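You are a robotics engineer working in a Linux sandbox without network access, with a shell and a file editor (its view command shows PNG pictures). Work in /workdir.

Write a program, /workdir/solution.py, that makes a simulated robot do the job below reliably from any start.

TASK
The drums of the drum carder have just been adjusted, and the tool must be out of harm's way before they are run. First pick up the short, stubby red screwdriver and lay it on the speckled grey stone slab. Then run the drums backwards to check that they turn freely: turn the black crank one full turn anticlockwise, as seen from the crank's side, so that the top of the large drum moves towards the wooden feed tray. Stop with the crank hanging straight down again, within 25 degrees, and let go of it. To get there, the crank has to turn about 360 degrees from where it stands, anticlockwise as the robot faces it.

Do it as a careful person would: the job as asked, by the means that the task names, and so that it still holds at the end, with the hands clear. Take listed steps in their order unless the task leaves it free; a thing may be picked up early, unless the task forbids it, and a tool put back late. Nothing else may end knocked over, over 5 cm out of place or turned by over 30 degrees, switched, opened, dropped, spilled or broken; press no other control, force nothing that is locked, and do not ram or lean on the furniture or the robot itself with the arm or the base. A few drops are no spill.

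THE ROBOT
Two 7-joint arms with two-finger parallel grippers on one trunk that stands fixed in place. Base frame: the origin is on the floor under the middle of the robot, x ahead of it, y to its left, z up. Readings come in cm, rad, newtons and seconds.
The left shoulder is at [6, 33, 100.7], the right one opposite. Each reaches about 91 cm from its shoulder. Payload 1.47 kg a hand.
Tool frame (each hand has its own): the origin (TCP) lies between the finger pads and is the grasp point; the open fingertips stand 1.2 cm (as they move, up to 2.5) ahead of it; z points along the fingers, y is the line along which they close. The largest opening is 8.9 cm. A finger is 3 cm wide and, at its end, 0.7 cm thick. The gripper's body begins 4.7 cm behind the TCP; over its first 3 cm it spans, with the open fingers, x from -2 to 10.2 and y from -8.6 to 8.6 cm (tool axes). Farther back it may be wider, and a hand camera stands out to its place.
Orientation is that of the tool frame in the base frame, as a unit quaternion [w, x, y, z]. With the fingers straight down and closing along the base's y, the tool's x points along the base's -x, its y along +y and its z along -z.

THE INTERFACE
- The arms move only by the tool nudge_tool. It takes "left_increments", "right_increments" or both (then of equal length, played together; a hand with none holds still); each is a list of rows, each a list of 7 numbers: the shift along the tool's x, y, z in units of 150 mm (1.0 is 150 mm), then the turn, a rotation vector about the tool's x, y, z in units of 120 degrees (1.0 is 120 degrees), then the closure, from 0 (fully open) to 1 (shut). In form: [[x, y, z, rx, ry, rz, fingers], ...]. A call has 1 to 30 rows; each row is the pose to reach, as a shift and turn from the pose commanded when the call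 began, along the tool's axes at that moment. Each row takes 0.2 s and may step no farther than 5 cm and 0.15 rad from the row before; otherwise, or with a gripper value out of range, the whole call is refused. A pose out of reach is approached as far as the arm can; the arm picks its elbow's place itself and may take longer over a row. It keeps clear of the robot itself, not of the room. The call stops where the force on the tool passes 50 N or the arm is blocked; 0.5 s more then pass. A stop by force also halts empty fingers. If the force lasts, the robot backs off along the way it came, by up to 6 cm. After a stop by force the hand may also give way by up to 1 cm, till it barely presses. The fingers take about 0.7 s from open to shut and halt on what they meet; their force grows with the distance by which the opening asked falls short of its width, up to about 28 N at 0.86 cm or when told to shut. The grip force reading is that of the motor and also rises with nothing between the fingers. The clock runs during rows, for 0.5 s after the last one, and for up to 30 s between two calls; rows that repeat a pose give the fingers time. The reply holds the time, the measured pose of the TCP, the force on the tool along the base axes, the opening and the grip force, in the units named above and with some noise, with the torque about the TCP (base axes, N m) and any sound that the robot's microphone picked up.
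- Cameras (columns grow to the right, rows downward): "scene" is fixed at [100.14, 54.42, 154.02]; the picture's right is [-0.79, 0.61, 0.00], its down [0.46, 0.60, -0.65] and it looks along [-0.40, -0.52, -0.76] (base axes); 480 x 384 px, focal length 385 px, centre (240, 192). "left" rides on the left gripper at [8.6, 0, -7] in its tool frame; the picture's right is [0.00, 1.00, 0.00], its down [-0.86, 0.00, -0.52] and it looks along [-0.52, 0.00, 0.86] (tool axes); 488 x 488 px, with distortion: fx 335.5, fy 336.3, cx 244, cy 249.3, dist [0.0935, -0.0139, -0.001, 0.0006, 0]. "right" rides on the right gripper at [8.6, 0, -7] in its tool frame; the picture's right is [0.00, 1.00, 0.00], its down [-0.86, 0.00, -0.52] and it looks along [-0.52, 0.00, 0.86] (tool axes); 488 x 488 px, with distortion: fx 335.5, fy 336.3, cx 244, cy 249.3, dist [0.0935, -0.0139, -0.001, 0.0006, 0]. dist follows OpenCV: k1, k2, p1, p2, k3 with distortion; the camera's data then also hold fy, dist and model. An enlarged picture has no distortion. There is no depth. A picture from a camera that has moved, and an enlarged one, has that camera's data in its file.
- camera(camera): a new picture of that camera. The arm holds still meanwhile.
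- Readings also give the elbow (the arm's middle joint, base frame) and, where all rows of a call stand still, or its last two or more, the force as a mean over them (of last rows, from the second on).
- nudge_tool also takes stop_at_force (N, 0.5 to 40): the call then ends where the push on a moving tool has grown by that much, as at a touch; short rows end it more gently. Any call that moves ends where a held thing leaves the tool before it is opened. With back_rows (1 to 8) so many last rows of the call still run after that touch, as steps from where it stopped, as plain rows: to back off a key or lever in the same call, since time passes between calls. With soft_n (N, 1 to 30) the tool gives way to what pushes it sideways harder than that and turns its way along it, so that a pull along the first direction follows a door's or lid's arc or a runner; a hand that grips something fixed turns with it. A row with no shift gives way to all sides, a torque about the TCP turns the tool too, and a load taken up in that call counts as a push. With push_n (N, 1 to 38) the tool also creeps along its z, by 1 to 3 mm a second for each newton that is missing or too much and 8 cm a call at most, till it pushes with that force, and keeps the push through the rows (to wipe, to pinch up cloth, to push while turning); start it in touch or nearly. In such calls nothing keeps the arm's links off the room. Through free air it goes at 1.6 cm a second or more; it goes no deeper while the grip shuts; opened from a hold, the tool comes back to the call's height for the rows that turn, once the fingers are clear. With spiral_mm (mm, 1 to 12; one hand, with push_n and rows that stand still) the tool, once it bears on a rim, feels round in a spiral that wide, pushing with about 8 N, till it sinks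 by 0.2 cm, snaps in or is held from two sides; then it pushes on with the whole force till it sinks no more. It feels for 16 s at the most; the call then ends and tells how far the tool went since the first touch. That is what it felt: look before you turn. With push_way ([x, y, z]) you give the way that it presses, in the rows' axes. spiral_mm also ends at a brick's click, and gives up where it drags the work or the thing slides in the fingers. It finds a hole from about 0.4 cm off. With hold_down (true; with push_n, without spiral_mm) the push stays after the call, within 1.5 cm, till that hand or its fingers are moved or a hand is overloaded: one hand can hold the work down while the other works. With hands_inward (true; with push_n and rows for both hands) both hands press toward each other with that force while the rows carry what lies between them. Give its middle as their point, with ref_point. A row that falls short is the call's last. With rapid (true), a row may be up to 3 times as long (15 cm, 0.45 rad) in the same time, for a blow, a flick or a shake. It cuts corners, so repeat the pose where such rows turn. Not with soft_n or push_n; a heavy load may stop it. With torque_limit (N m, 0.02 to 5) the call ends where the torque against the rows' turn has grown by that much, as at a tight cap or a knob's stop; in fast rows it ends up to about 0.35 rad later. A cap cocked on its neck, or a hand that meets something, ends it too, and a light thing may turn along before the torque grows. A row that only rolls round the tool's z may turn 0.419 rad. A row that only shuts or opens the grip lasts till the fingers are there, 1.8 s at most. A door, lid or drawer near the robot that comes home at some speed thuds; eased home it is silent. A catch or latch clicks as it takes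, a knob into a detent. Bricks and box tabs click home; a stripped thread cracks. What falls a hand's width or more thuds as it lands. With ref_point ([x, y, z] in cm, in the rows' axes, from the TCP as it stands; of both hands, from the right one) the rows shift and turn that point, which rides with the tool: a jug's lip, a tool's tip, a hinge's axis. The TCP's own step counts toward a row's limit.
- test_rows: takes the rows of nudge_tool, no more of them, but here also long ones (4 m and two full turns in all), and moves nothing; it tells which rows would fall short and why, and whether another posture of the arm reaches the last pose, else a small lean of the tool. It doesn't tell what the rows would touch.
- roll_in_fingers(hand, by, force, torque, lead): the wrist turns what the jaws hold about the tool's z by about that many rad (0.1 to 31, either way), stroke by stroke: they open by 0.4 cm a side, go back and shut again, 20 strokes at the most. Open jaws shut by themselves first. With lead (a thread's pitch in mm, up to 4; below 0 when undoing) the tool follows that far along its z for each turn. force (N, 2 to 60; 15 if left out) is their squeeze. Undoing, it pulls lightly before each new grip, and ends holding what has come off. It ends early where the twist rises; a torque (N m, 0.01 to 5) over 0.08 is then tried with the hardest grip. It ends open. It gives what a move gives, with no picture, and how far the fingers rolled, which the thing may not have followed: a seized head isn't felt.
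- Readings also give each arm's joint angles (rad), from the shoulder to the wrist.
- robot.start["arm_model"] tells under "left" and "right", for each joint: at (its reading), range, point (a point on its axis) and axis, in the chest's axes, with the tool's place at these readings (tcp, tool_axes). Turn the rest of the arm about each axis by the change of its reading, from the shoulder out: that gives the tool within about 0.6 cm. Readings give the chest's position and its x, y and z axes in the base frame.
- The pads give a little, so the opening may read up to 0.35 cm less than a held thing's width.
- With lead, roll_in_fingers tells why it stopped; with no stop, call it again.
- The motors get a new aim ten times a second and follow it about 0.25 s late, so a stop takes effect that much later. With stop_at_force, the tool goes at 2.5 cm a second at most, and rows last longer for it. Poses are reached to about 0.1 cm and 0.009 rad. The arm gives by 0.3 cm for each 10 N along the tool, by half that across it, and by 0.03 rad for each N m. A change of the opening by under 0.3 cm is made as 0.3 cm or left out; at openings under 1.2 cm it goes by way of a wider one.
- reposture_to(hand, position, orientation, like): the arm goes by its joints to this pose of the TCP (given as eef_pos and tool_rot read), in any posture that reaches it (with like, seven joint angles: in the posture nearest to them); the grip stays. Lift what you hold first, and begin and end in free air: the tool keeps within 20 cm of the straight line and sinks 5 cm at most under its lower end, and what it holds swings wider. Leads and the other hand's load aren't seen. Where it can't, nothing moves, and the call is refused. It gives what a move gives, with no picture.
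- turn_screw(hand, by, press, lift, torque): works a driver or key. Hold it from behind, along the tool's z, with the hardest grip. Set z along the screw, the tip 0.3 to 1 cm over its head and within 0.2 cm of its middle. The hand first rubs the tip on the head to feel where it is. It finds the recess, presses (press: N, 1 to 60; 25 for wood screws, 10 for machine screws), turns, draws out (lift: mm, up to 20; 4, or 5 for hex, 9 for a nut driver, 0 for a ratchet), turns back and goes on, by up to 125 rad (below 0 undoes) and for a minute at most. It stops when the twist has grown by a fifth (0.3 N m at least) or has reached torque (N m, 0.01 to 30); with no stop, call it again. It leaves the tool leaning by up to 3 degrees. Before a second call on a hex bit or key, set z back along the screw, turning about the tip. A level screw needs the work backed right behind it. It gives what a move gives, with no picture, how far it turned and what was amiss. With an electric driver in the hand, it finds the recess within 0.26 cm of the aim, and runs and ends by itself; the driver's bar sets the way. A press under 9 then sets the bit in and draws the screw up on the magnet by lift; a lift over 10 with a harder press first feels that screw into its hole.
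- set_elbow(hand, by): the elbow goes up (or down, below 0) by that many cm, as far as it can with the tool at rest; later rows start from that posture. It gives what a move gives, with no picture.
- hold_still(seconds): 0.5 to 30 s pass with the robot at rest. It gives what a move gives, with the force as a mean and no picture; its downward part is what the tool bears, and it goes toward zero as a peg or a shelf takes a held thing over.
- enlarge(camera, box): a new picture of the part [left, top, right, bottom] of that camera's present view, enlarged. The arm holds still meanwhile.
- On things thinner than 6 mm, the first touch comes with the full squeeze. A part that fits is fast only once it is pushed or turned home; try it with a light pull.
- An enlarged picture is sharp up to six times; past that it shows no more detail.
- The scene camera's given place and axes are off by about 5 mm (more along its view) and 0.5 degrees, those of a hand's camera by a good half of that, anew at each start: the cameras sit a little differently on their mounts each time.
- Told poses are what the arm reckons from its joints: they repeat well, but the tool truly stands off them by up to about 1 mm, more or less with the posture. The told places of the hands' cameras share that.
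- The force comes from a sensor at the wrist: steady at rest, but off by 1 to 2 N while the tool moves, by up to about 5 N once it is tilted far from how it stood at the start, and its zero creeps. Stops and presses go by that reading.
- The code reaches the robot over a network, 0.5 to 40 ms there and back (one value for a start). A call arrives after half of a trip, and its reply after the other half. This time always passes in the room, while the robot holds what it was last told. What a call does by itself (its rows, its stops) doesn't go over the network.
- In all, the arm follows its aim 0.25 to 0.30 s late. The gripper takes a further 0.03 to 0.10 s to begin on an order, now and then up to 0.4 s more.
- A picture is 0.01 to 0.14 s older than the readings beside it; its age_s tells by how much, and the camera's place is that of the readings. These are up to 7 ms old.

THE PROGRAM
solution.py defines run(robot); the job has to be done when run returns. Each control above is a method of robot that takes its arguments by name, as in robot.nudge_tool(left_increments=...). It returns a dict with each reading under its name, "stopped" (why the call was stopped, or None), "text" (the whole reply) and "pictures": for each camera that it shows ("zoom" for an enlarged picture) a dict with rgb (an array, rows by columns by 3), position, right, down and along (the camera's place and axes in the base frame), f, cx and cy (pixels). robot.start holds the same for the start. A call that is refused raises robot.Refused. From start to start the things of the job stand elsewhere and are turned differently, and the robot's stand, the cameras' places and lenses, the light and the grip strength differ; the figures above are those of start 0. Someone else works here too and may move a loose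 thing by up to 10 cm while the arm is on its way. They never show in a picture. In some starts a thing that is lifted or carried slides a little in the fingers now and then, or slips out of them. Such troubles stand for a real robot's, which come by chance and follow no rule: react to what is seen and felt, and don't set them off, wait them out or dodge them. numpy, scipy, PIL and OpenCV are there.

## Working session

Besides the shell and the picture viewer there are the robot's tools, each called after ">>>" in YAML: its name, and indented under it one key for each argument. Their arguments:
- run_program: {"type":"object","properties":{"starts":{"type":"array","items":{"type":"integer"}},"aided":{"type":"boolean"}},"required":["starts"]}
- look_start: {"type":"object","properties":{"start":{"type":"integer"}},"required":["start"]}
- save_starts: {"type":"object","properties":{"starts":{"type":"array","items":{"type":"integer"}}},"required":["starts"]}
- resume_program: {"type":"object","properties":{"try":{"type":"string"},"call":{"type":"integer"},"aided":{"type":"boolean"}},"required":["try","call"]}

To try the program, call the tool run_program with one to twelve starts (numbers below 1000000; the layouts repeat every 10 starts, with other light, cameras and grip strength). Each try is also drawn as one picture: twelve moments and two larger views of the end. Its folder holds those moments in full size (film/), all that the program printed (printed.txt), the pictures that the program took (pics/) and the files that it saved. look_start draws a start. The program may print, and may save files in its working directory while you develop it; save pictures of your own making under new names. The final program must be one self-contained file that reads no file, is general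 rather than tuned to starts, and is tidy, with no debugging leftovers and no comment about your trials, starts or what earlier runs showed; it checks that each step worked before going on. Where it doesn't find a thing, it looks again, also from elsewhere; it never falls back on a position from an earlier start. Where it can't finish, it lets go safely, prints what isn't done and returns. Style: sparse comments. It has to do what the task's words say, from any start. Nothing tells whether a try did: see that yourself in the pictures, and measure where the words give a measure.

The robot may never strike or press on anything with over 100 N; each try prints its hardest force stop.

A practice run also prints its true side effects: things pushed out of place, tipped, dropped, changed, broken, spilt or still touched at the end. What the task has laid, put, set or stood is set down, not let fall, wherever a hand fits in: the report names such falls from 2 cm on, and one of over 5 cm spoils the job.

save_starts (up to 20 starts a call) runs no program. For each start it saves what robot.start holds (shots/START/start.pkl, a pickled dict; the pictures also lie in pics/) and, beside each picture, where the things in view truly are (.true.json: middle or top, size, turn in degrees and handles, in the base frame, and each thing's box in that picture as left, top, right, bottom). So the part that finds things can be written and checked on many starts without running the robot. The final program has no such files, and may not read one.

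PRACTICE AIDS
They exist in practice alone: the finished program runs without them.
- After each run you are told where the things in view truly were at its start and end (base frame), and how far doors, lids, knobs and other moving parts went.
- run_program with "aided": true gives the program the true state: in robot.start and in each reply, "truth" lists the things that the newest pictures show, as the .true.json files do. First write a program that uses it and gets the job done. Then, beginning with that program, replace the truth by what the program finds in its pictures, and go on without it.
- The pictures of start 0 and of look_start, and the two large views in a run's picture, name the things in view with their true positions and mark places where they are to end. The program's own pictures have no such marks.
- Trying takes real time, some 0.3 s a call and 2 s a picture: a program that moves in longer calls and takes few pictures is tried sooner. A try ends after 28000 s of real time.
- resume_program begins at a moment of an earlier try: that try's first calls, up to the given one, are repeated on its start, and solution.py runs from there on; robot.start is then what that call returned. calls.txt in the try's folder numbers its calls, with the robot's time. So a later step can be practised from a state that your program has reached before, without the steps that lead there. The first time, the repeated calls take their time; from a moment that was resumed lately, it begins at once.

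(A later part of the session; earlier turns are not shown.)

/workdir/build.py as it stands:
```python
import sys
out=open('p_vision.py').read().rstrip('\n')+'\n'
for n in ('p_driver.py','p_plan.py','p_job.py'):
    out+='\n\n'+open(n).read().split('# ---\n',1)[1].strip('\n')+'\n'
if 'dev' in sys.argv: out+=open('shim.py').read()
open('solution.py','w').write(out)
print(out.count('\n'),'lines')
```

```bash
cd /workdir && sed -n '292,460p' p_vision.py; cat p_driver.py
```

```text
    def score(places):
        total = 0
        for image, points in parts:
            pixels = view.project(places[:, None, :3] + points @ turned(-places[:, 3:] * UP))
            total += np.log(np.where(view.inside(pixels), sample(image, pixels), 0.15).mean(1) + 0.05)
        return total

    places = np.stack(np.meshgrid(np.arange(28, 80, 2.5), np.arange(-45, 35, 2.5), [BENCH_HEIGHT],
                                  np.radians(np.arange(-110, 81, 7.5))), -1).reshape(-1, 4)
    ranked = places[np.argsort(-score(places))]
    for _ in range(3):
        near = ranked[0] + rng.normal(size=(1500, 4)) * [1.5, 1.5, 0, 0.07]
        yield Carder(near[np.argsort(-score(near))[:15]].mean(0))
        ranked = ranked[np.linalg.norm((ranked - ranked[0]) * [1, 1, 0, 20], axis=1) > 5]


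def find_mount(view):
    """How a hand's camera sits off its told place, going by the fingers' edges."""
    edges = view.finger_edges()
    fit = EdgeFit(lambda shift: [view.mounted(np.r_[shift, 0, 0, 0]).project(edges)], [view], [0.35] * 3)
    return np.r_[fit.search(np.zeros(3)), 0, 0, 0]


def fit_carder(carder, mounts, views, doubt):
    """Fits the carder and both cameras' mounts to the hands' views; also gives the share of edges found."""
    views = [view.mounted(mounts[view.hand]) for view in views]
    edges = [carder.visible_edges(view) for view in views]
    if sum(map(len, edges)) < 20:
        return carder, mounts, 0.0
    place = EdgeFit(lambda p: [v.project(Carder(p).to_base(e)) for v, e in zip(views, edges)],
                    views, [doubt, doubt, 0.25, 0.03 * doubt]).search(carder.place)
    edges = [Carder(place).visible_edges(view) for view in views]
    fingers = [view.finger_edges() for view in views]

    def outline(p):
        return [view.mounted(p[4:10] if view.hand == "left" else p[10:]).project(np.vstack([Carder(p[:4]).to_base(e), f]))
                for view, e, f in zip(views, edges, fingers)]

    fit = EdgeFit(outline, views, [2, 2, 0.5, 0.05] + 2 * ([0.25] * 3 + [0.005] * 3))
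    best, found = fit.settle(np.r_[place, mounts["left"], mounts["right"]], np.r_[place, np.zeros(12)])
    return Carder(best[:4]), {"left": best[4:10], "right": best[10:]}, found


def scattered(carders, spread, rounds):
    """The carders, then copies of them that are shifted and turned at random."""
    for turn, carder in product(range(rounds), carders):
        yield Carder(carder.place + (turn > 0) * spread * rng.normal(size=4) * [1, 1, 0.05, 0.015])


def best_fit(fits):
    """The first fit that finds nearly all edges, else the best of them."""
    tried = []
    for fit in fits:
        tried.append(fit)
        if fit[2] > 0.95:
            break
    return max(tried, key=itemgetter(2))
from p_vision import *
# ---


class Screwdriver:
    """Its axis points from the tip to the end of the handle."""

    REST = 1.33
    TIP, COLLAR, END = -4.85, -0.95, 4.66
    HANDLE = np.array([(COLLAR, 0.75), (-0.42, 1.29), (-0.3, 1.29), (0.33, 0.92), (0.82, 0.92), (1.9, 1.33),
                       (3.95, 1.33), (END, 1.0)]).T

    def __init__(self, centre, yaw, pitch=0.0):
        self.centre, self.yaw, self.pitch = np.array(centre, float), yaw, pitch
        self.axes = turned(yaw * UP) @ turned([0, -pitch, 0])
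        self.axis = self.axes[:, 0]

    def at(self, along):
        return self.centre + np.multiply.outer(along, self.axis)

    def handle_distance(self, points):
        along, side, up = np.moveaxis((points - self.centre) @ self.axes, -1, 0)
        off = np.maximum(abs(side), 0.5 * abs(side) + 0.866 * abs(up)) - np.interp(along, *self.HANDLE)
        return np.maximum(off, np.maximum(self.COLLAR - along, along - self.END))

    def distance(self, points):
        """From these points to the whole screwdriver, with its corners rounded out."""
        along = np.clip((points - self.centre) @ self.axis, self.TIP, self.END)
        radius = np.interp(along, [-1.4, -0.85, -0.4, 0.3, 0.8, 1.8], [0.3, 1.5, 1.5, 1.1, 1.1, 1.55])
        return np.linalg.norm(points - self.at(along), axis=-1) - radius

    def surface(self):
        ring = arc(0, (0, 0), 1.4, np.arange(0, 360, 45)) @ self.axes.T
        return np.vstack([self.at(np.linspace(self.TIP, self.COLLAR, 4))] + [self.at(x) + ring for x in (-0.4, 2, self.END)])

    def gap_to(self, other):
        ends = np.array([self.TIP, self.END])
        return np.linalg.norm(self.at(ends) - other.at(ends), axis=1).max()


def redness(colours):
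    return colours @ np.array([1, -1.5, 0.5], np.float32)


def red_outlines(view):
    """Outlines of the patches that have the handle's brick red."""
    red = redness(view.log)
    mask = morphed(red > 0.3, cv2.MORPH_OPEN, 1).astype(np.uint8)
    outlines = []
    for contour in cv2.findContours(mask, cv2.RETR_EXTERNAL, cv2.CHAIN_APPROX_NONE)[0]:
        if cv2.contourArea(contour) > 30:
            patch = cv2.fillPoly(0 * mask, [contour], 1) > 0
            if np.median(red[patch]) < 0.73 and np.median(view.log[patch, 0]) > 4.2:
                outlines.append(contour[:, 0].astype(float))
    return outlines


def outline_rays(view, outline):
    """Rays through the part of an outline that nothing cuts off, set on the edge to a fraction of a pixel."""
    outward = unit(np.roll(outline, 3, 0) - np.roll(outline, -3, 0) + 1e-9)[:, ::-1] * [1, -1]
    outward *= np.sign(((outline - outline.mean(0)) * outward).sum())
    colours = np.exp(sample(view.log, outline[:, None] + np.linspace(-2, 3.5, 12)[:, None] * outward[:, None]))
    change = colours[:, :1] - colours[:, -1:]
    share = np.clip(((colours - colours[:, -1:]) * change).sum(-1) / ((change ** 2).sum(-1) + 1), 0, 1)
    edge = outline + (share.sum(1, keepdims=True) / 2 - 2.25) * outward
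    free = view.shows(edge + 2 * outward)
    return view.rays(edge[free][::max(1, len(outline) // 90)]) if free.mean() > 0.55 else None


def fit_handle(view, outline, ground):
    """The screwdriver whose handle has this outline, and how badly it fits."""
    level = ground.height(view.on_level(outline, ground.bench + 4).mean(0)) + Screwdriver.REST
    level = ground.height(view.on_level(outline, level).mean(0)) + Screwdriver.REST
    rim = view.on_level(outline, level)
    _, sides, angle = cv2.minAreaRect(rim[:, :2].astype(np.float32))
    rays = outline_rays(view, outline) if 3 < max(sides) < 14 and 1.5 < min(sides) < 8 else None
    if rays is None:
        return None, np.inf
    slack = max(1.0, np.ptp(outline, axis=0).max() / 80)

    def fitted(build, guess):
        def misses(change):
            driver = build(guess + change)
            depths = (rays @ (driver.at(1.7) - view.eye))[:, None] + np.linspace(-3.6, 3.6, 49)
            gaps = driver.handle_distance(view.eye + depths[..., None] * rays[:, None]).min(1)
            return gaps / depths[:, 24] * view.focal[0] / slack

        fit = least_squares(misses, 0 * guess, loss="cauchy", max_nfev=30, ftol=1e-3)
        return build(guess + fit.x), fit.cost / len(rays)

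    yaws = np.radians(angle + np.arange(0, 360, 90))
    flat, cost = min((fitted(lambda p: Screwdriver([p[0], p[1], level], p[2]),
                             np.r_[(rim.mean(0) - 1.9 * heading(yaw))[:2], yaw]) for yaw in yaws), key=itemgetter(1))
    if cost < 0.3:
        return flat, cost
    half_width = np.sqrt(np.linalg.eigvalsh(np.cov(rays.T))[1])
    middle = view.eye + unit(rays.mean(0)) * 1.15 / half_width
    loose, loose_cost = min((fitted(lambda p: Screwdriver(p[:3], *p[3:]), np.r_[middle - 1.9 * heading(yaw), yaw, pitch])
                             for yaw in yaws for pitch in (-0.3, 0.3)), key=itemgetter(1))
    propped = loose.gap_to(flat) > 1.2 and -1 < loose.centre[2] - ground.bench < 16 and abs(loose.pitch) < 1
    return (loose, loose_cost) if propped and loose_cost < 0.5 * cost else (flat, cost)


def shows_handle(view, driver):
    """Whether the view is red where this screwdriver's handle should be."""
    pixels = view.project(driver.at(np.linspace(-0.3, 4.2, 16)))
    red = redness(sample(view.log, pixels))[view.shows(pixels)] > 0.3
    return len(red) > 0 and red.mean() > 0.8


def morphed(mask, operation, radius):
    kernel = cv2.getStructuringElement(cv2.MORPH_ELLIPSE, (2 * radius + 1,) * 2)
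    return cv2.morphologyEx(mask.astype(np.uint8), operation, kernel) > 0


class Ground:
    """The bench from above, with what one view shows of the slab."""

    CELL, CORNER, SLAB_THICKNESS = 0.4, np.array([15.0, -50.0]), 1.6

    def __init__(self, view, carder):
        self.carder, self.bench = carder, carder.origin[2]
        self.top = self.bench + self.SLAB_THICKNESS
        cells = np.stack(np.meshgrid(np.arange(240), np.arange(300)), -1)
        self.places = np.dstack([self.CORNER + self.CELL * cells, np.full(cells.shape[:2], self.top)])
        pixels = view.project(self.places)
        colours = sample(view.log, pixels)
        light = colours.mean(-1)
        known = view.shows(pixels) & ((self.places - view.eye) @ view.axes[:, 2] > 3) & (redness(colours) < 0.25)
        known = morphed(known, cv2.MORPH_ERODE, 1)
        grain = np.minimum(abs(light - cv2.medianBlur(light, 5)) * 1000, 255)
        if view.hand:
            grain[light > np.log(240)] = 60  # glare wipes out the speckles
        self.speckle = cv2.medianBlur(grain.astype(np.uint8), 9)
        stone = known & (abs(colours[..., 0] - colours[..., 2]) < 0.33) & (abs(colours[..., 1] - light) < 0.1)
        stone &= (cv2.medianBlur(light, 5) > 4.35) & (self.speckle > 20)
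        sight = view.eye - self.places[stone]
        sight = self.places[stone] + sight / sight[:, 2:] * np.arange(3, 19, 3)[:, None, None]
        stone[stone] = (carder.clearance(sight).min(0) > 1) & ~carder.covers(sight[0])
        stone = morphed(morphed(stone, cv2.MORPH_CLOSE, 2), cv2.MORPH_OPEN, 2)
        self.stone = stone | (~known & morphed(stone, cv2.MORPH_CLOSE, 14))
        self.known, self.bare = known, morphed(known & ~stone, cv2.MORPH_OPEN, 3)

    def height(self, points):
        cells = np.clip(np.rint((points[..., :2] - self.CORNER) / self.CELL), 0, [239, 299]).astype(int)
        beside = np.where(self.stone[cells[..., 1], cells[..., 0]], self.top, self.bench)
        return np.where(self.carder.covers(points), self.bench + Carder.TRAY_FLOOR, beside)

    def slab_middle(self, expected=None):
        """The slab's middle, or None; what is hidden round the expected middle counts as stone."""
        stone = self.stone
        if expected is not None:
            stone = stone | (~self.known & (np.linalg.norm(self.places - expected, axis=-1) < 9.5))
        count, labels = cv2.connectedComponents(morphed(stone, cv2.MORPH_OPEN, 4).astype(np.uint8))
        patches = [labels == label for label in range(1, count)]
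        for patch in sorted(patches, key=np.sum, reverse=True):
            hull = cv2.convexHull(cv2.findNonZero(patch.astype(np.uint8)))
            moments = cv2.moments(hull)
            area, seen = moments["m00"], patch & self.known
            if (150 < area * self.CELL ** 2 < 560 and patch.sum() > 0.65 * area and seen.sum() > 0.2 * area
                    and np.median(self.speckle[seen]) > 32):
                return np.r_[self.CORNER + self.CELL * np.array([moments["m10"], moments["m01"]]) / area, self.top]
        return None

    def carries(self, driver, margin):
        """Whether there is stone all round the screwdriver, as far as this view shows."""
        body = driver.at(np.linspace(driver.TIP + 1, driver.END, 6))
        near = np.linalg.norm(self.places[..., None, :2] - body[:, :2], axis=-1).min(-1) < margin
        return (self.stone | ~self.known)[near].mean() > 0.6 and not self.bare[near].any()


def find_crank(view, carder):
    """The crank's angle, anticlockwise from straight down, or None."""
    angles = np.radians(np.arange(-180, 180, 0.5))
    grip = np.stack([carder.crank_point(angles, along) for along in np.linspace(-3, -8.5, 8)], 1)
    arm = np.stack([carder.crank_point(angles, -radius / 9, radius) for radius in np.linspace(3.5, 9, 5)], 1)
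    contrasts = []
    for part, half_width in ((grip, 0.95), (arm, 1.1)):
        across = unit(np.cross(part[:, -1:] - part[:, :1], part - view.eye))
        offsets = half_width * np.array([-1.45, 1.45, -0.7, 0.7])[:, None]
        pixels = view.project(part[:, :, None] + offsets * across[:, :, None])
        light = sample(view.log, pixels).mean(-1)
        contrasts.append(np.clip(light[..., :2] - light[..., 2:], -0.5, 0.5).mean(-1) * view.shows(pixels).all(-1))
    score = gaussian_filter1d(np.hstack(contrasts).mean(1), 3, mode="wrap")
    return angles[score.argmax()] if score.max() > 0.2 else None
```

```bash
cd /workdir && python3 build.py && grep -n "open(\|pickle\|truth\|_log" solution.py; grep -n "#" solution.py; tail -18 solution.py; md5sum solution.py
```

```text
1227 lines
480:            grain[light > np.log(240)] = 60  # glare wipes out the speckles
665:    # The screwdriver swings into line with the pads as they close.
839:        # Twists are counted as the last joint is wound, so that the tool never turns through its stop.
            self.back_out("right", 10)
        for hand in HANDS if self.carder else ():
            self.park(hand)


def run(robot):
    job = Job(robot)
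    to_do = ["lay the screwdriver on the slab", "turn the crank once anticlockwise"]
    try:
        job.find_carder()
        job.raise_hands()
        for step in (job.put_screwdriver_away, job.turn_crank):
            step()
            to_do.pop(0)
    except (Unfinished, robot.Refused) as trouble:
        with suppress(Unfinished, robot.Refused):
            job.let_go()
        print(f"Not done: {'; '.join(to_do)} ({trouble}).")
5dee3ff1d426ad2ff98161ac76cfa6ea  solution.py
```

>>> run_program:
  starts: [5120,5231,5342,5453,5564,5675,5786,5897,5908,6019,6125,6236]

```text
start 5120: the program ran to its end; ended at 144 s after 66 calls; force stops 0; side effects: none; picture: runs/023_start5120/film.png
truly, at the start (base frame, cm): stubby screwdriver middle [80.3, -9.9, 85.9], turned 135.0 degrees; granite slab middle [72.4, 27.5, 80.8], turned 11.0 degrees; crank middle [52.3, -15.7, 87.0], turned to 0.0 degrees (shut 0.0, open 360.0); crank side rear block screw middle [53.8, -20.1, 93.2], turned to -0.0 degrees (shut 0.0, open 360.0); crank side bearing block middle [55.1, -18.7, 91.1], slid to -0.08 (shut -0.2, open 0.4); yellow hold-down lever middle [46.6, -29.7, 88.8], turned to 0.0 degrees (shut 0.0, open 90.0); crank side front block screw middle [59.0, -14.9, 93.2], turned to -0.0 degrees (shut 0.0, open 360.0); hold-down jaw middle [48.6, -27.7, 87.9], slid to -0.01 (shut -0.1, open 0.2); rear cap screw middle [63.5, -10.3, 92.9], turned to -0.0 degrees (shut 0.0, open 360.0); crank grip middle [47.5, -12.9, 79.8], turned to 0.0 degrees (shut 0.0, open 360.0); fibre guard middle [64.8, -11.4, 92.9], slid to 0.0 (shut 0.0, open 0.8); fibre guard screw middle [64.8, -11.5, 92.8], turned to -0.0 degrees (shut 0.0, open 360.0); large drum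 middle [64.7, -27.5, 90.0], turned to 0.0 degrees (shut 0.0, open 360.0); front cap screw middle [68.3, -5.4, 92.9], turned to -0.0 degrees (shut 0.0, open 360.0); ink pad middle [36.1, 26.9, 80.8], turned 135.0 degrees; drum carder middle [70.8, -21.8, 87.7], turned 135.0 degrees
truly, at the end (base frame, cm): stubby screwdriver middle [71.9, 28.6, 82.9], turned 133.0 degrees; granite slab middle [72.4, 27.5, 80.8], turned 11.0 degrees; crank middle [52.3, -15.6, 87.0], turned to -358.6 degrees (shut 0.0, open 360.0); crank side rear block screw middle [53.8, -20.1, 93.2], turned to 0.0 degrees (shut 0.0, open 360.0); yellow hold-down lever middle [46.6, -29.7, 88.8], turned to 0.0 degrees (shut 0.0, open 90.0); crank side bearing block middle [55.1, -18.7, 91.1], slid to -0.08 (shut -0.2, open 0.4); hold-down jaw middle [48.6, -27.7, 87.9], slid to -0.01 (shut -0.1, open 0.2); large drum middle [64.7, -27.5, 90.0], turned to -358.6 degrees (shut 0.0, open 360.0); crank side front block screw middle [59.0, -14.9, 93.2], turned to 0.0 degrees (shut 0.0, open 360.0); pulley side bearing block middle [74.0, -37.7, 91.1], slid to 0.01 (shut -0.2, open 0.4); fibre guard middle [64.8, -11.4, 92.9], slid to 0.0 (shut 0.0, open 0.8); fibre guard screw middle [64.8, -11.5, 92.8], turned to 0.0 degrees (shut 0.0, open 360.0); sponge middle [51.6, 38.9, 81.6]; drum carder middle [70.8, -21.8, 87.7], turned 135.0 degrees; small drum middle [75.3, -18.7, 88.9], turned to -71.7 degrees (shut 0.0, open 360.0); ink pad middle [36.1, 26.9, 80.8], turned 135.0 degrees
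truly, parts that move: crank turns from 0 (shut) to 360 (open) degrees: 0 at the start, -358.6 to 1.4 on the way, -358.6 at the end; crank side rear block screw turns from 0 (shut) to 360 (open) degrees: -0 at the start, -0 to -0 on the way, 0 at the end; crank side bearing block slides from -2 (shut) to 4 (open) mm: -0.8 at the start, -0.8 to -0.8 on the way, -0.8 at the end; yellow hold-down lever turns from 0 (shut) to 90 (open) degrees: 0 at the start, 0 to 0 on the way, 0 at the end; crank side front block screw turns from 0 (shut) to 360 (open) degrees: -0 at the start, -0 to -0 on the way, 0 at the end; hold-down jaw slides from -1 (shut) to 2 (open) mm: -0.1 at the start, -0.1 to -0.1 on the way, -0.1 at the end; rear cap screw turns from 0 (shut) to 360 (open) degrees: -0 at the start, -0 to -0 on the way, 0 at the end; crank grip turns from 0 (shut) to 360 (open) degrees: 0 at the start, -358.3 to 1.5 on the way, -357.5 at the end

start 5231: the program ran to its end; ended at 121 s after 66 calls; force stops 0; side effects: none; picture: runs/023_start5231/film.png
truly, at the start (base frame, cm): stubby screwdriver middle [76.8, 0.7, 85.9], turned 135.0 degrees; granite slab middle [70.2, 39.1, 80.8], turned 76.0 degrees; crank middle [48.7, -5.1, 87.0], turned to 0.0 degrees (shut 0.0, open 360.0); crank side rear block screw middle [50.2, -9.5, 93.2], turned to -0.0 degrees (shut 0.0, open 360.0); yellow hold-down lever middle [43.1, -19.1, 88.8], turned to 0.0 degrees (shut 0.0, open 90.0); crank side bearing block middle [51.6, -8.1, 91.1], slid to -0.08 (shut -0.2, open 0.4); hold-down jaw middle [45.1, -17.1, 87.9], slid to -0.01 (shut -0.1, open 0.2); crank side front block screw middle [55.4, -4.3, 93.2], turned to -0.0 degrees (shut 0.0,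 open 360.0); rear cap screw middle [60.0, 0.4, 92.9], turned to -0.0 degrees (shut 0.0, open 360.0); fibre guard middle [61.3, -0.8, 92.9], slid to 0.0 (shut 0.0, open 0.8); fibre guard screw middle [61.3, -0.9, 92.8], turned to -0.0 degrees (shut 0.0, open 360.0); large drum middle [61.2, -16.9, 90.0], turned to 0.0 degrees (shut 0.0, open 360.0); crank grip middle [44.0, -2.3, 79.8], turned to 0.0 degrees (shut 0.0, open 360.0); front cap screw middle [64.8, 5.2, 92.9], turned to -0.0 degrees (shut 0.0, open 360.0); ink pad middle [32.5, 37.5, 80.8], turned 135.0 degrees; drum carder middle [67.3, -11.2, 87.7], turned 135.0 degrees
truly, at the end (base frame, cm): stubby screwdriver middle [69.7, 38.1, 82.9], turned 146.0 degrees; granite slab middle [70.2, 39.1, 80.8], turned 76.0 degrees; crank middle [48.8, -5.1, 87.0], turned to -359.1 degrees (shut 0.0, open 360.0); pulley side rear block screw middle [69.2, -28.4, 93.2], turned to 0.0 degrees (shut 0.0, open 360.0); pulley side bearing block middle [70.4, -27.1, 91.1], slid to 0.01 (shut -0.2, open 0.4); yellow hold-down lever middle [43.1, -19.1, 88.8], turned to 0.0 degrees (shut 0.0, open 90.0); large drum middle [61.2, -16.9, 90.0], turned to -359.1 degrees (shut 0.0, open 360.0); hold-down jaw middle [45.1, -17.1, 87.9], slid to -0.01 (shut -0.1, open 0.2); crank side bearing block middle [51.6, -8.1, 91.1], slid to -0.08 (shut -0.2, open 0.4); sponge middle [48.1, 49.5, 81.6]; fibre guard middle [61.3, -0.8, 92.9], slid to -0.0 (shut 0.0, open 0.8); ink pad middle [32.5, 37.5, 80.8], turned 135.0 degrees; drum carder middle [67.3, -11.2, 87.7], turned 135.0 degrees; small drum middle [71.8, -8.1, 88.9], turned to -71.8 degrees (shut 0.0, open 360.0)
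truly, parts that move: crank turns from 0 (shut) to 360 (open) degrees: 0 at the start, -359.1 to 1 on the way, -359.1 at the end; crank side rear block screw turns from 0 (shut) to 360 (open) degrees: -0 at the start, -0 to -0 on the way, 0 at the end; yellow hold-down lever turns from 0 (shut) to 90 (open) degrees: 0 at the start, 0 to 0 on the way, 0 at the end; crank side bearing block slides from -2 (shut) to 4 (open) mm: -0.8 at the start, -0.8 to -0.8 on the way, -0.8 at the end; hold-down jaw slides from -1 (shut) to 2 (open) mm: -0.1 at the start, -0.1 to -0.1 on the way, -0.1 at the end; crank side front block screw turns from 0 (shut) to 360 (open) degrees: -0 at the start, -0 to -0 on the way, 0 at the end; rear cap screw turns from 0 (shut) to 360 (open) degrees: -0 at the start, -0 to -0 on the way, 0 at the end; fibre guard slides from 0 (shut) to 8 (open) mm: 0 at the start, 0 to 0 on the way, -0 at the end

start 5342: the program ran to its end; ended at 106 s after 52 calls; force stops 0; side effects: none; picture: runs/023_start5342/film.png
truly, at the start (base frame, cm): stubby screwdriver middle [73.2, -9.9, 85.9], turned 135.0 degrees; granite slab middle [54.6, 14.3, 80.8], turned 3.0 degrees; crank middle [45.2, -15.7, 87.0], turned to 0.0 degrees (shut 0.0, open 360.0); crank side rear block screw middle [46.7, -20.1, 93.2], turned to -0.0 degrees (shut 0.0, open 360.0); crank side bearing block middle [48.0, -18.7, 91.1], slid to -0.08 (shut -0.2, open 0.4); crank side front block screw middle [51.9, -14.9, 93.2], turned to -0.0 degrees (shut 0.0, open 360.0); yellow hold-down lever middle [39.6, -29.7, 88.8], turned to 0.0 degrees (shut 0.0, open 90.0); hold-down jaw middle [41.5, -27.7, 87.9], slid to -0.01 (shut -0.1, open 0.2); rear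 cap screw middle [56.5, -10.3, 92.9], turned to -0.0 degrees (shut 0.0, open 360.0); fibre guard middle [57.8, -11.4, 92.9], slid to 0.0 (shut 0.0, open 0.8); fibre guard screw middle [57.8, -11.5, 92.8], turned to -0.0 degrees (shut 0.0, open 360.0); front cap screw middle [61.2, -5.4, 92.9], turned to -0.0 degrees (shut 0.0, open 360.0); large drum middle [57.6, -27.5, 90.0], turned to 0.0 degrees (shut 0.0, open 360.0); crank grip middle [40.5, -12.9, 79.8], turned to 0.0 degrees (shut 0.0, open 360.0); ink pad middle [29.0, 26.9, 80.8], turned 135.0 degrees; drum carder middle [63.8, -21.8, 87.7], turned 135.0 degrees
truly, at the end (base frame, cm): stubby screwdriver middle [54.2, 14.8, 82.9], turned 135.0 degrees; granite slab middle [54.6, 14.3, 80.8], turned 3.0 degrees; crank middle [45.3, -15.6, 87.0], turned to -358.6 degrees (shut 0.0, open 360.0); crank side rear block screw middle [46.7, -20.1, 93.2], turned to 0.0 degrees (shut 0.0, open 360.0); pulley side rear block screw middle [65.7, -39.0, 93.2], turned to 0.0 degrees (shut 0.0, open 360.0); large drum middle [57.6, -27.5, 90.0], turned to -358.6 degrees (shut 0.0, open 360.0); crank side bearing block middle [48.0, -18.7, 91.1], slid to -0.08 (shut -0.2, open 0.4); crank side front block screw middle [51.9, -14.9, 93.2], turned to 0.0 degrees (shut 0.0, open 360.0); pulley side bearing block middle [66.9, -37.7, 91.1], slid to 0.01 (shut -0.2, open 0.4); yellow hold-down lever middle [39.6, -29.7, 88.8], turned to 0.0 degrees (shut 0.0, open 90.0); hold-down jaw middle [41.5, -27.7, 87.9], slid to -0.01 (shut -0.1, open 0.2); fibre guard middle [57.8, -11.4, 92.9], slid to -0.0 (shut 0.0, open 0.8); fibre guard screw middle [57.8, -11.5, 92.8], turned to 0.0 degrees (shut 0.0, open 360.0); rear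 cap screw middle [56.5, -10.3, 92.9], turned to 0.0 degrees (shut 0.0, open 360.0); small drum middle [68.2, -18.7, 88.9], turned to -71.7 degrees (shut 0.0, open 360.0); drum carder middle [63.8, -21.8, 87.7], turned 135.0 degrees
truly, parts that move: crank turns from 0 (shut) to 360 (open) degrees: 0 at the start, -358.6 to 1.4 on the way, -358.6 at the end; crank side rear block screw turns from 0 (shut) to 360 (open) degrees: -0 at the start, -0 to -0 on the way, 0 at the end; crank side bearing block slides from -2 (shut) to 4 (open) mm: -0.8 at the start, -0.8 to -0.8 on the way, -0.8 at the end; crank side front block screw turns from 0 (shut) to 360 (open) degrees: -0 at the start, -0 to -0 on the way, 0 at the end; yellow hold-down lever turns from 0 (shut) to 90 (open) degrees: 0 at the start, 0 to 0 on the way, 0 at the end; hold-down jaw slides from -1 (shut) to 2 (open) mm: -0.1 at the start, -0.1 to -0.1 on the way, -0.1 at the end; rear cap screw turns from 0 (shut) to 360 (open) degrees: -0 at the start, -0 to -0 on the way, 0 at the end; fibre guard slides from 0 (shut) to 8 (open) mm: 0 at the start, 0 to 0 on the way, -0 at the end

start 5453: the program ran to its end; ended at 98 s after 48 calls; force stops 0; side effects: none; picture: runs/023_start5453/film.png
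truly, at the start (base frame, cm): stubby screwdriver middle [80.3, -2.8, 85.9], turned 135.0 degrees; granite slab middle [59.8, 20.3, 80.8], turned 2.0 degrees; crank middle [52.3, -8.6, 87.0], turned to 0.0 degrees (shut 0.0, open 360.0); crank side rear block screw middle [53.8, -13.0, 93.2], turned to -0.0 degrees (shut 0.0, open 360.0); crank side bearing block middle [55.1, -11.6, 91.1], slid to -0.08 (shut -0.2, open 0.4); yellow hold-down lever middle [46.6, -22.7, 88.8], turned to 0.0 degrees (shut 0.0, open 90.0); hold-down jaw middle [48.6, -20.6, 87.9], slid to -0.01 (shut -0.1, open 0.2); crank side front block screw middle [59.0, -7.8, 93.2], turned to -0.0 degrees (shut 0.0, open 360.0); rear cap screw middle [63.5, -3.2, 92.9], turned to -0.0 degrees (shut 0.0, open 360.0); fibre guard middle [64.8, -4.3, 92.9], slid to 0.0 (shut 0.0, open 0.8); fibre guard screw middle [64.8, -4.5, 92.8], turned to -0.0 degrees (shut 0.0, open 360.0); crank grip middle [47.5, -5.8, 79.8], turned to 0.0 degrees (shut 0.0, open 360.0); ink pad middle [36.1, 34.0, 80.8], turned 135.0 degrees; large drum middle [64.7, -20.4, 90.0], turned to 0.0 degrees (shut 0.0, open 360.0); front cap screw middle [68.3, 1.7, 92.9], turned to -0.0 degrees (shut 0.0, open 360.0); drum carder middle [70.8, -14.7, 87.7], turned 135.0 degrees
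truly, at the end (base frame, cm): stubby screwdriver middle [60.5, 20.0, 82.9], turned 135.0 degrees; granite slab middle [59.8, 20.3, 80.8], turned 2.0 degrees; crank middle [52.3, -8.6, 87.0], turned to -358.7 degrees (shut 0.0, open 360.0); yellow hold-down lever middle [46.6, -22.7, 88.8], turned to 0.0 degrees (shut 0.0, open 90.0); pulley side rear block screw middle [72.7, -31.9, 93.2], turned to 0.0 degrees (shut 0.0, open 360.0); hold-down jaw middle [48.6, -20.6, 87.9], slid to -0.01 (shut -0.1, open 0.2); large drum middle [64.7, -20.4, 90.0], turned to -358.7 degrees (shut 0.0, open 360.0); crank side bearing block middle [55.1, -11.6, 91.1], slid to -0.08 (shut -0.2, open 0.4); pulley side bearing block middle [74.0, -30.6, 91.1], slid to 0.01 (shut -0.2, open 0.4); crank side front block screw middle [59.0, -7.8, 93.2], turned to 0.0 degrees (shut 0.0, open 360.0); pulley side front block screw middle [77.9, -26.7, 93.2], turned to 0.0 degrees (shut 0.0, open 360.0); sponge middle [51.6, 46.0, 81.6]; fibre guard middle [64.8, -4.3, 92.9], slid to 0.0 (shut 0.0, open 0.8); ink pad middle [36.1, 34.0, 80.8], turned 135.0 degrees; drum carder middle [70.8, -14.7, 87.7], turned 135.0 degrees; small drum middle [75.3, -11.7, 88.9], turned to -71.7 degrees (shut 0.0, open 360.0)
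truly, parts that move: crank turns from 0 (shut) to 360 (open) degrees: 0 at the start, -358.7 to 0.8 on the way, -358.7 at the end; crank side rear block screw turns from 0 (shut) to 360 (open) degrees: -0 at the start, -0 to -0 on the way, 0 at the end; crank side bearing block slides from -2 (shut) to 4 (open) mm: -0.8 at the start, -0.8 to -0.8 on the way, -0.8 at the end; yellow hold-down lever turns from 0 (shut) to 90 (open) degrees: 0 at the start, 0 to 0 on the way, 0 at the end; hold-down jaw slides from -1 (shut) to 2 (open) mm: -0.1 at the start, -0.1 to -0.1 on the way, -0.1 at the end; crank side front block screw turns from 0 (shut) to 360 (open) degrees: -0 at the start, -0 to -0 on the way, 0 at the end; rear cap screw turns from 0 (shut) to 360 (open) degrees: -0 at the start, -0 to -0 on the way, 0 at the end; fibre guard slides from 0 (shut) to 8 (open) mm: 0 at the start, 0 to 0 on the way, 0 at the end

start 5564: the program ran to its end; ended at 98 s after 48 calls; force stops 0; side effects: none; picture: runs/023_start5564/film.png
truly, at the start (base frame, cm): stubby screwdriver middle [80.3, -2.8, 85.9], turned 135.0 degrees; granite slab middle [81.2, 38.9, 80.8], turned 39.0 degrees; crank middle [52.3, -8.6, 87.0], turned to 0.0 degrees (shut 0.0, open 360.0); crank side rear block screw middle [53.8, -13.0, 93.2], turned to -0.0 degrees (shut 0.0, open 360.0); yellow hold-down lever middle [46.6, -22.7, 88.8], turned to 0.0 degrees (shut 0.0, open 90.0); hold-down jaw middle [48.6, -20.6, 87.9], slid to -0.01 (shut -0.1, open 0.2); crank side bearing block middle [55.1, -11.6, 91.1], slid to -0.08 (shut -0.2, open 0.4); crank side front block screw middle [59.0, -7.8, 93.2], turned to -0.0 degrees (shut 0.0, open 360.0); ink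 pad middle [36.1, 34.0, 80.8], turned 135.0 degrees; rear cap screw middle [63.5, -3.2, 92.9], turned to -0.0 degrees (shut 0.0, open 360.0); fibre guard middle [64.8, -4.3, 92.9], slid to 0.0 (shut 0.0, open 0.8); crank grip middle [47.5, -5.8, 79.8], turned to 0.0 degrees (shut 0.0, open 360.0); fibre guard screw middle [64.8, -4.5, 92.8], turned to -0.0 degrees (shut 0.0, open 360.0); large drum middle [64.7, -20.4, 90.0], turned to 0.0 degrees (shut 0.0, open 360.0); front cap screw middle [68.3, 1.7, 92.9], turned to -0.0 degrees (shut 0.0, open 360.0); sponge middle [51.6, 46.0, 81.6]
truly, at the end (base frame, cm): stubby screwdriver middle [80.6, 37.8, 82.9], turned 136.0 degrees; granite slab middle [81.2, 38.9, 80.8], turned 39.0 degrees; crank middle [52.3, -8.6, 87.0], turned to -359.7 degrees (shut 0.0, open 360.0); yellow hold-down lever middle [46.6, -22.7, 88.8], turned to 0.0 degrees (shut 0.0, open 90.0); hold-down jaw middle [48.6, -20.6, 87.9], slid to -0.01 (shut -0.1, open 0.2); large drum middle [64.7, -20.4, 90.0], turned to -359.7 degrees (shut 0.0, open 360.0); crank side bearing block middle [55.1, -11.6, 91.1], slid to -0.08 (shut -0.2, open 0.4); pulley side bearing block middle [74.0, -30.6, 91.1], slid to 0.01 (shut -0.2, open 0.4); sponge middle [51.6, 46.0, 81.6]; fibre guard middle [64.8, -4.3, 92.9], slid to 0.0 (shut 0.0, open 0.8); ink pad middle [36.1, 34.0, 80.8], turned 135.0 degrees; drum carder middle [70.8, -14.7, 87.7], turned 135.0 degrees; small drum middle [75.3, -11.7, 88.9], turned to -71.9 degrees (shut 0.0, open 360.0)
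truly, parts that move: crank turns from 0 (shut) to 360 (open) degrees: 0 at the start, -359.7 to 0.2 on the way, -359.7 at the end; crank side rear block screw turns from 0 (shut) to 360 (open) degrees: -0 at the start, -0 to -0 on the way, 0 at the end; yellow hold-down lever turns from 0 (shut) to 90 (open) degrees: 0 at the start, 0 to 0 on the way, 0 at the end; hold-down jaw slides from -1 (shut) to 2 (open) mm: -0.1 at the start, -0.1 to -0.1 on the way, -0.1 at the end; crank side bearing block slides from -2 (shut) to 4 (open) mm: -0.8 at the start, -0.8 to -0.8 on the way, -0.8 at the end; crank side front block screw turns from 0 (shut) to 360 (open) degrees: -0 at the start, -0 to -0 on the way, 0 at the end; rear cap screw turns from 0 (shut) to 360 (open) degrees: -0 at the start, -0 to -0 on the way, 0 at the end; fibre guard slides from 0 (shut) to 8 (open) mm: 0 at the start, 0 to 0 on the way, 0 at the end

start 5675: the program ran to its end; ended at 98 s after 49 calls; force stops 0; side effects: none; picture: runs/023_start5675/film.png
truly, at the start (base frame, cm): stubby screwdriver middle [73.2, -9.9, 85.9], turned 135.0 degrees; granite slab middle [50.2, 12.0, 80.8], turned 138.0 degrees; crank middle [45.2, -15.7, 87.0], turned to 0.0 degrees (shut 0.0, open 360.0); crank side rear block screw middle [46.7, -20.1, 93.2], turned to -0.0 degrees (shut 0.0, open 360.0); crank side bearing block middle [48.0, -18.7, 91.1], slid to -0.08 (shut -0.2, open 0.4); crank side front block screw middle [51.9, -14.9, 93.2], turned to -0.0 degrees (shut 0.0, open 360.0); yellow hold-down lever middle [39.6, -29.7, 88.8], turned to 0.0 degrees (shut 0.0, open 90.0); hold-down jaw middle [41.5, -27.7, 87.9], slid to -0.01 (shut -0.1, open 0.2);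 large drum middle [57.6, -27.5, 90.0], turned to 0.0 degrees (shut 0.0, open 360.0); fibre guard middle [57.8, -11.4, 92.9], slid to 0.0 (shut 0.0, open 0.8); fibre guard screw middle [57.8, -11.5, 92.8], turned to -0.0 degrees (shut 0.0, open 360.0); rear cap screw middle [56.5, -10.3, 92.9], turned to -0.0 degrees (shut 0.0, open 360.0); front cap screw middle [61.2, -5.4, 92.9], turned to -0.0 degrees (shut 0.0, open 360.0); drum carder middle [63.8, -21.8, 87.7], turned 135.0 degrees; pulley side bearing block middle [66.9, -37.7, 91.1], slid to 0.01 (shut -0.2, open 0.4); small drum middle [68.2, -18.7, 88.9], turned to 0.0 degrees (shut 0.0, open 360.0)
truly, at the end (base frame, cm): stubby screwdriver middle [50.0, 11.1, 82.9], turned 135.0 degrees; granite slab middle [50.2, 12.0, 80.8], turned 138.0 degrees; crank middle [45.3, -15.7, 87.0], turned to -358.9 degrees (shut 0.0, open 360.0); crank side rear block screw middle [46.7, -20.1, 93.2], turned to 0.0 degrees (shut 0.0, open 360.0); pulley side rear block screw middle [65.7, -39.0, 93.2], turned to 0.0 degrees (shut 0.0, open 360.0); large drum middle [57.6, -27.5, 90.0], turned to -358.9 degrees (shut 0.0, open 360.0); crank side front block screw middle [51.9, -14.9, 93.2], turned to 0.0 degrees (shut 0.0, open 360.0); crank side bearing block middle [48.0, -18.7, 91.1], slid to -0.08 (shut -0.2, open 0.4); pulley side bearing block middle [66.9, -37.7, 91.1], slid to 0.01 (shut -0.2, open 0.4); pulley side front block screw middle [70.8, -33.8, 93.2], turned to 0.0 degrees (shut 0.0, open 360.0); yellow hold-down lever middle [39.6, -29.7, 88.8], turned to 0.0 degrees (shut 0.0, open 90.0); hold-down jaw middle [41.5, -27.7, 87.9], slid to -0.01 (shut -0.1, open 0.2); fibre guard middle [57.8, -11.4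, 92.9], slid to 0.0 (shut 0.0, open 0.8); fibre guard screw middle [57.8, -11.5, 92.8], turned to 0.0 degrees (shut 0.0, open 360.0); rear cap screw middle [56.5, -10.3, 92.9], turned to 0.0 degrees (shut 0.0, open 360.0); small drum middle [68.2, -18.7, 88.9], turned to -71.8 degrees (shut 0.0, open 360.0)
truly, parts that move: crank turns from 0 (shut) to 360 (open) degrees: 0 at the start, -358.9 to 1.2 on the way, -358.9 at the end; crank side rear block screw turns from 0 (shut) to 360 (open) degrees: -0 at the start, -0 to -0 on the way, 0 at the end; crank side bearing block slides from -2 (shut) to 4 (open) mm: -0.8 at the start, -0.8 to -0.8 on the way, -0.8 at the end; crank side front block screw turns from 0 (shut) to 360 (open) degrees: -0 at the start, -0 to -0 on the way, 0 at the end; yellow hold-down lever turns from 0 (shut) to 90 (open) degrees: 0 at the start, 0 to 0 on the way, 0 at the end; hold-down jaw slides from -1 (shut) to 2 (open) mm: -0.1 at the start, -0.1 to -0.1 on the way, -0.1 at the end; large drum turns from 0 (shut) to 360 (open) degrees: 0 at the start, -358.9 to 1.2 on the way, -358.9 at the end; fibre guard slides from 0 (shut) to 8 (open) mm: 0 at the start, 0 to 0 on the way, 0 at the end

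start 5786: the program ran to its end; ended at 58 s after 39 calls; force stops 0; side effects: none; picture: runs/023_start5786/film.png
truly, at the start (base frame, cm): stubby screwdriver middle [73.2, -9.9, 85.9], turned 135.0 degrees; granite slab middle [47.1, 14.2, 80.8], turned -42.0 degrees; crank middle [45.2, -15.7, 87.0], turned to 0.0 degrees (shut 0.0, open 360.0); crank side rear block screw middle [46.7, -20.1, 93.2], turned to -0.0 degrees (shut 0.0, open 360.0); yellow hold-down lever middle [39.6, -29.7, 88.8], turned to 0.0 degrees (shut 0.0, open 90.0); crank side bearing block middle [48.0, -18.7, 91.1], slid to -0.08 (shut -0.2, open 0.4); hold-down jaw middle [41.5, -27.7, 87.9], slid to -0.01 (shut -0.1, open 0.2); crank side front block screw middle [51.9, -14.9, 93.2], turned to -0.0 degrees (shut 0.0, open 360.0); large drum middle [57.6, -27.5, 90.0], turned to 0.0 degrees (shut 0.0, open 360.0); rear cap screw middle [56.5, -10.3, 92.9], turned to -0.0 degrees (shut 0.0, open 360.0); front cap screw middle [61.2, -5.4, 92.9], turned to -0.0 degrees (shut 0.0, open 360.0); fibre guard middle [57.8, -11.4, 92.9], slid to 0.0 (shut 0.0, open 0.8); fibre guard screw middle [57.8, -11.5, 92.8], turned to -0.0 degrees (shut 0.0, open 360.0); ink pad middle [29.0, 26.9, 80.8], turned 135.0 degrees; pulley side rear block screw middle [65.7, -39.0, 93.2], turned to -0.0 degrees (shut 0.0, open 360.0); crank grip middle [40.5, -12.9, 79.8], turned to 0.0 degrees (shut 0.0, open 360.0)
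truly, at the end (base frame, cm): stubby screwdriver middle [48.1, 15.2, 82.9], turned 133.0 degrees; granite slab middle [47.1, 14.2, 80.8], turned -42.0 degrees; crank middle [45.2, -15.7, 87.0], turned to 0.0 degrees (shut 0.0, open 360.0); pulley side rear block screw middle [65.7, -39.0, 93.2], turned to 0.0 degrees (shut 0.0, open 360.0); large drum middle [57.6, -27.5, 90.0], turned to 0.0 degrees (shut 0.0, open 360.0); crank side front block screw middle [51.9, -14.9, 93.2], turned to 0.0 degrees (shut 0.0, open 360.0); crank side bearing block middle [48.0, -18.7, 91.1], slid to -0.08 (shut -0.2, open 0.4); pulley side bearing block middle [66.9, -37.7, 91.1], slid to 0.01 (shut -0.2, open 0.4); pulley side front block screw middle [70.8, -33.8, 93.2], turned to 0.0 degrees (shut 0.0, open 360.0); yellow hold-down lever middle [39.6, -29.7, 88.8], turned to 0.0 degrees (shut 0.0, open 90.0); hold-down jaw middle [41.5, -27.7, 87.9], slid to -0.01 (shut -0.1, open 0.2); fibre guard middle [57.8, -11.4, 92.9], slid to 0.0 (shut 0.0, open 0.8); fibre guard screw middle [57.8, -11.5, 92.8], turned to 0.0 degrees (shut 0.0, open 360.0); rear cap screw middle [56.5, -10.3, 92.9], turned to 0.0 degrees (shut 0.0, open 360.0); small drum middle [68.2, -18.7, 88.9], turned to 0.0 degrees (shut 0.0, open 360.0); drum carder middle [63.8, -21.8, 87.7], turned 135.0 degrees
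truly, parts that move: crank turns from 0 (shut) to 360 (open) degrees: 0 at the start, 0 to 0 on the way, 0 at the end; crank side rear block screw turns from 0 (shut) to 360 (open) degrees: -0 at the start, -0 to -0 on the way, 0 at the end; yellow hold-down lever turns from 0 (shut) to 90 (open) degrees: 0 at the start, 0 to 0 on the way, 0 at the end; crank side bearing block slides from -2 (shut) to 4 (open) mm: -0.8 at the start, -0.8 to -0.8 on the way, -0.8 at the end; hold-down jaw slides from -1 (shut) to 2 (open) mm: -0.1 at the start, -0.1 to -0.1 on the way, -0.1 at the end; crank side front block screw turns from 0 (shut) to 360 (open) degrees: -0 at the start, -0 to -0 on the way, 0 at the end; large drum turns from 0 (shut) to 360 (open) degrees: 0 at the start, 0 to 0 on the way, 0 at the end; rear cap screw turns from 0 (shut) to 360 (open) degrees: -0 at the start, -0 to -0 on the way, 0 at the end
Not done: lay the screwdriver on the slab; turn the crank once anticlockwise (the left arm did not get where it had to).

start 5897: the program ran to its end; ended at 129 s after 64 calls; force stops 0; side effects: none; picture: runs/023_start5897/film.png
truly, at the start (base frame, cm): stubby screwdriver middle [73.2, -9.9, 85.9], turned 135.0 degrees; granite slab middle [55.5, 18.0, 80.8], turned 58.0 degrees; crank middle [45.2, -15.7, 87.0], turned to 0.0 degrees (shut 0.0, open 360.0); crank side rear block screw middle [46.7, -20.1, 93.2], turned to -0.0 degrees (shut 0.0, open 360.0); yellow hold-down lever middle [39.6, -29.7, 88.8], turned to 0.0 degrees (shut 0.0, open 90.0); hold-down jaw middle [41.5, -27.7, 87.9], slid to -0.01 (shut -0.1, open 0.2); crank side bearing block middle [48.0, -18.7, 91.1], slid to -0.08 (shut -0.2,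 open 0.4); crank side front block screw middle [51.9, -14.9, 93.2], turned to -0.0 degrees (shut 0.0, open 360.0); large drum middle [57.6, -27.5, 90.0], turned to 0.0 degrees (shut 0.0, open 360.0); rear cap screw middle [56.5, -10.3, 92.9], turned to -0.0 degrees (shut 0.0, open 360.0); fibre guard middle [57.8, -11.4, 92.9], slid to 0.0 (shut 0.0, open 0.8); fibre guard screw middle [57.8, -11.5, 92.8], turned to -0.0 degrees (shut 0.0, open 360.0); crank grip middle [40.5, -12.9, 79.8], turned to 0.0 degrees (shut 0.0, open 360.0); pulley side rear block screw middle [65.7, -39.0, 93.2], turned to -0.0 degrees (shut 0.0, open 360.0); drum carder middle [63.8, -21.8, 87.7], turned 135.0 degrees; pulley side bearing block middle [66.9, -37.7, 91.1], slid to 0.01 (shut -0.2, open 0.4)
truly, at the end (base frame, cm): stubby screwdriver middle [58.0, 16.3, 82.9], turned 134.0 degrees; granite slab middle [55.5, 18.0, 80.8], turned 58.0 degrees; crank middle [45.3, -15.7, 87.0], turned to -358.9 degrees (shut 0.0, open 360.0); crank side rear block screw middle [46.7, -20.1, 93.2], turned to 0.0 degrees (shut 0.0, open 360.0); pulley side rear block screw middle [65.7, -39.0, 93.2], turned to 0.0 degrees (shut 0.0, open 360.0); large drum middle [57.6, -27.5, 90.0], turned to -358.9 degrees (shut 0.0, open 360.0); crank side front block screw middle [51.9, -14.9, 93.2], turned to 0.0 degrees (shut 0.0, open 360.0); crank side bearing block middle [48.0, -18.7, 91.1], slid to -0.08 (shut -0.2, open 0.4); pulley side bearing block middle [66.9, -37.7, 91.1], slid to 0.01 (shut -0.2, open 0.4); pulley side front block screw middle [70.8, -33.8, 93.2], turned to 0.0 degrees (shut 0.0, open 360.0); yellow hold-down lever middle [39.6, -29.7, 88.8], turned to 0.0 degrees (shut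 0.0, open 90.0); hold-down jaw middle [41.5, -27.7, 87.9], slid to -0.01 (shut -0.1, open 0.2); fibre guard middle [57.8, -11.4, 92.9], slid to 0.0 (shut 0.0, open 0.8); fibre guard screw middle [57.8, -11.5, 92.8], turned to 0.0 degrees (shut 0.0, open 360.0); rear cap screw middle [56.5, -10.3, 92.9], turned to 0.0 degrees (shut 0.0, open 360.0); small drum middle [68.2, -18.7, 88.9], turned to -71.8 degrees (shut 0.0, open 360.0)
truly, parts that move: crank turns from 0 (shut) to 360 (open) degrees: 0 at the start, -358.9 to 0.8 on the way, -358.9 at the end; crank side rear block screw turns from 0 (shut) to 360 (open) degrees: -0 at the start, -0 to -0 on the way, 0 at the end; yellow hold-down lever turns from 0 (shut) to 90 (open) degrees: 0 at the start, 0 to 0 on the way, 0 at the end; hold-down jaw slides from -1 (shut) to 2 (open) mm: -0.1 at the start, -0.1 to -0.1 on the way, -0.1 at the end; crank side bearing block slides from -2 (shut) to 4 (open) mm: -0.8 at the start, -0.8 to -0.8 on the way, -0.8 at the end; crank side front block screw turns from 0 (shut) to 360 (open) degrees: -0 at the start, -0 to -0 on the way, 0 at the end; large drum turns from 0 (shut) to 360 (open) degrees: 0 at the start, -358.9 to 0.8 on the way, -358.9 at the end; rear cap screw turns from 0 (shut) to 360 (open) degrees: -0 at the start, -0 to -0 on the way, 0 at the end

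start 5908: the program ran to its end; ended at 135 s after 64 calls; force stops 0; side effects: none; picture: runs/023_start5908/film.png
truly, at the start (base frame, cm): stubby screwdriver middle [76.8, 0.7, 85.9], turned 135.0 degrees; granite slab middle [70.0, 32.5, 80.8], turned 36.0 degrees; crank middle [48.7, -5.1, 87.0], turned to 0.0 degrees (shut 0.0, open 360.0); crank side rear block screw middle [50.2, -9.5, 93.2], turned to -0.0 degrees (shut 0.0, open 360.0); yellow hold-down lever middle [43.1, -19.1, 88.8], turned to 0.0 degrees (shut 0.0, open 90.0); hold-down jaw middle [45.1, -17.1, 87.9], slid to -0.01 (shut -0.1, open 0.2); crank side bearing block middle [51.6, -8.1, 91.1], slid to -0.08 (shut -0.2, open 0.4); crank side front block screw middle [55.4, -4.3, 93.2], turned to -0.0 degrees (shut 0.0, open 360.0); large drum middle [61.2, -16.9, 90.0], turned to 0.0 degrees (shut 0.0, open 360.0); rear cap screw middle [60.0, 0.4, 92.9], turned to -0.0 degrees (shut 0.0, open 360.0); fibre guard screw middle [61.3, -0.9, 92.8], turned to -0.0 degrees (shut 0.0, open 360.0); fibre guard middle [61.3, -0.8, 92.9], slid to 0.0 (shut 0.0, open 0.8); crank grip middle [44.0, -2.3, 79.8], turned to 0.0 degrees (shut 0.0, open 360.0); ink pad middle [32.5, 37.5, 80.8], turned 135.0 degrees; pulley side bearing block middle [70.4, -27.1, 91.1], slid to 0.01 (shut -0.2, open 0.4); drum carder middle [67.3, -11.2, 87.7], turned 135.0 degrees
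truly, at the end (base frame, cm): stubby screwdriver middle [69.1, 31.4, 82.9], turned 134.0 degrees; granite slab middle [70.0, 32.5, 80.8], turned 36.0 degrees; crank middle [48.8, -5.1, 87.0], turned to -359.0 degrees (shut 0.0, open 360.0); pulley side rear block screw middle [69.2, -28.4, 93.2], turned to 0.0 degrees (shut 0.0, open 360.0); pulley side bearing block middle [70.4, -27.1, 91.1], slid to 0.01 (shut -0.2, open 0.4); yellow hold-down lever middle [43.1, -19.1, 88.8], turned to 0.0 degrees (shut 0.0, open 90.0); large drum middle [61.2, -16.9, 90.0], turned to -359.0 degrees (shut 0.0, open 360.0); hold-down jaw middle [45.1, -17.1, 87.9], slid to -0.01 (shut -0.1, open 0.2); crank side bearing block middle [51.6, -8.1, 91.1], slid to -0.08 (shut -0.2, open 0.4); crank side front block screw middle [55.4, -4.3, 93.2], turned to 0.0 degrees (shut 0.0, open 360.0); sponge middle [48.1, 49.5, 81.6]; fibre guard middle [61.3, -0.8, 92.9], slid to 0.0 (shut 0.0, open 0.8); ink pad middle [32.5, 37.5, 80.8], turned 135.0 degrees; drum carder middle [67.3, -11.2, 87.7], turned 135.0 degrees; small drum middle [71.8, -8.1, 88.9], turned to -71.8 degrees (shut 0.0, open 360.0)
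truly, parts that move: crank turns from 0 (shut) to 360 (open) degrees: 0 at the start, -359 to 0.7 on the way, -359 at the end; crank side rear block screw turns from 0 (shut) to 360 (open) degrees: -0 at the start, -0 to -0 on the way, 0 at the end; yellow hold-down lever turns from 0 (shut) to 90 (open) degrees: 0 at the start, 0 to 0 on the way, 0 at the end; hold-down jaw slides from -1 (shut) to 2 (open) mm: -0.1 at the start, -0.1 to -0.1 on the way, -0.1 at the end; crank side bearing block slides from -2 (shut) to 4 (open) mm: -0.8 at the start, -0.8 to -0.8 on the way, -0.8 at the end; crank side front block screw turns from 0 (shut) to 360 (open) degrees: -0 at the start, -0 to -0 on the way, 0 at the end; large drum turns from 0 (shut) to 360 (open) degrees: 0 at the start, -359 to 0.7 on the way, -359 at the end; rear cap screw turns from 0 (shut) to 360 (open) degrees: -0 at the start, -0 to -0 on the way, 0 at the end

start 6019: the program ran to its end; ended at 137 s after 70 calls; force stops 0; side effects: none; picture: runs/023_start6019/film.png
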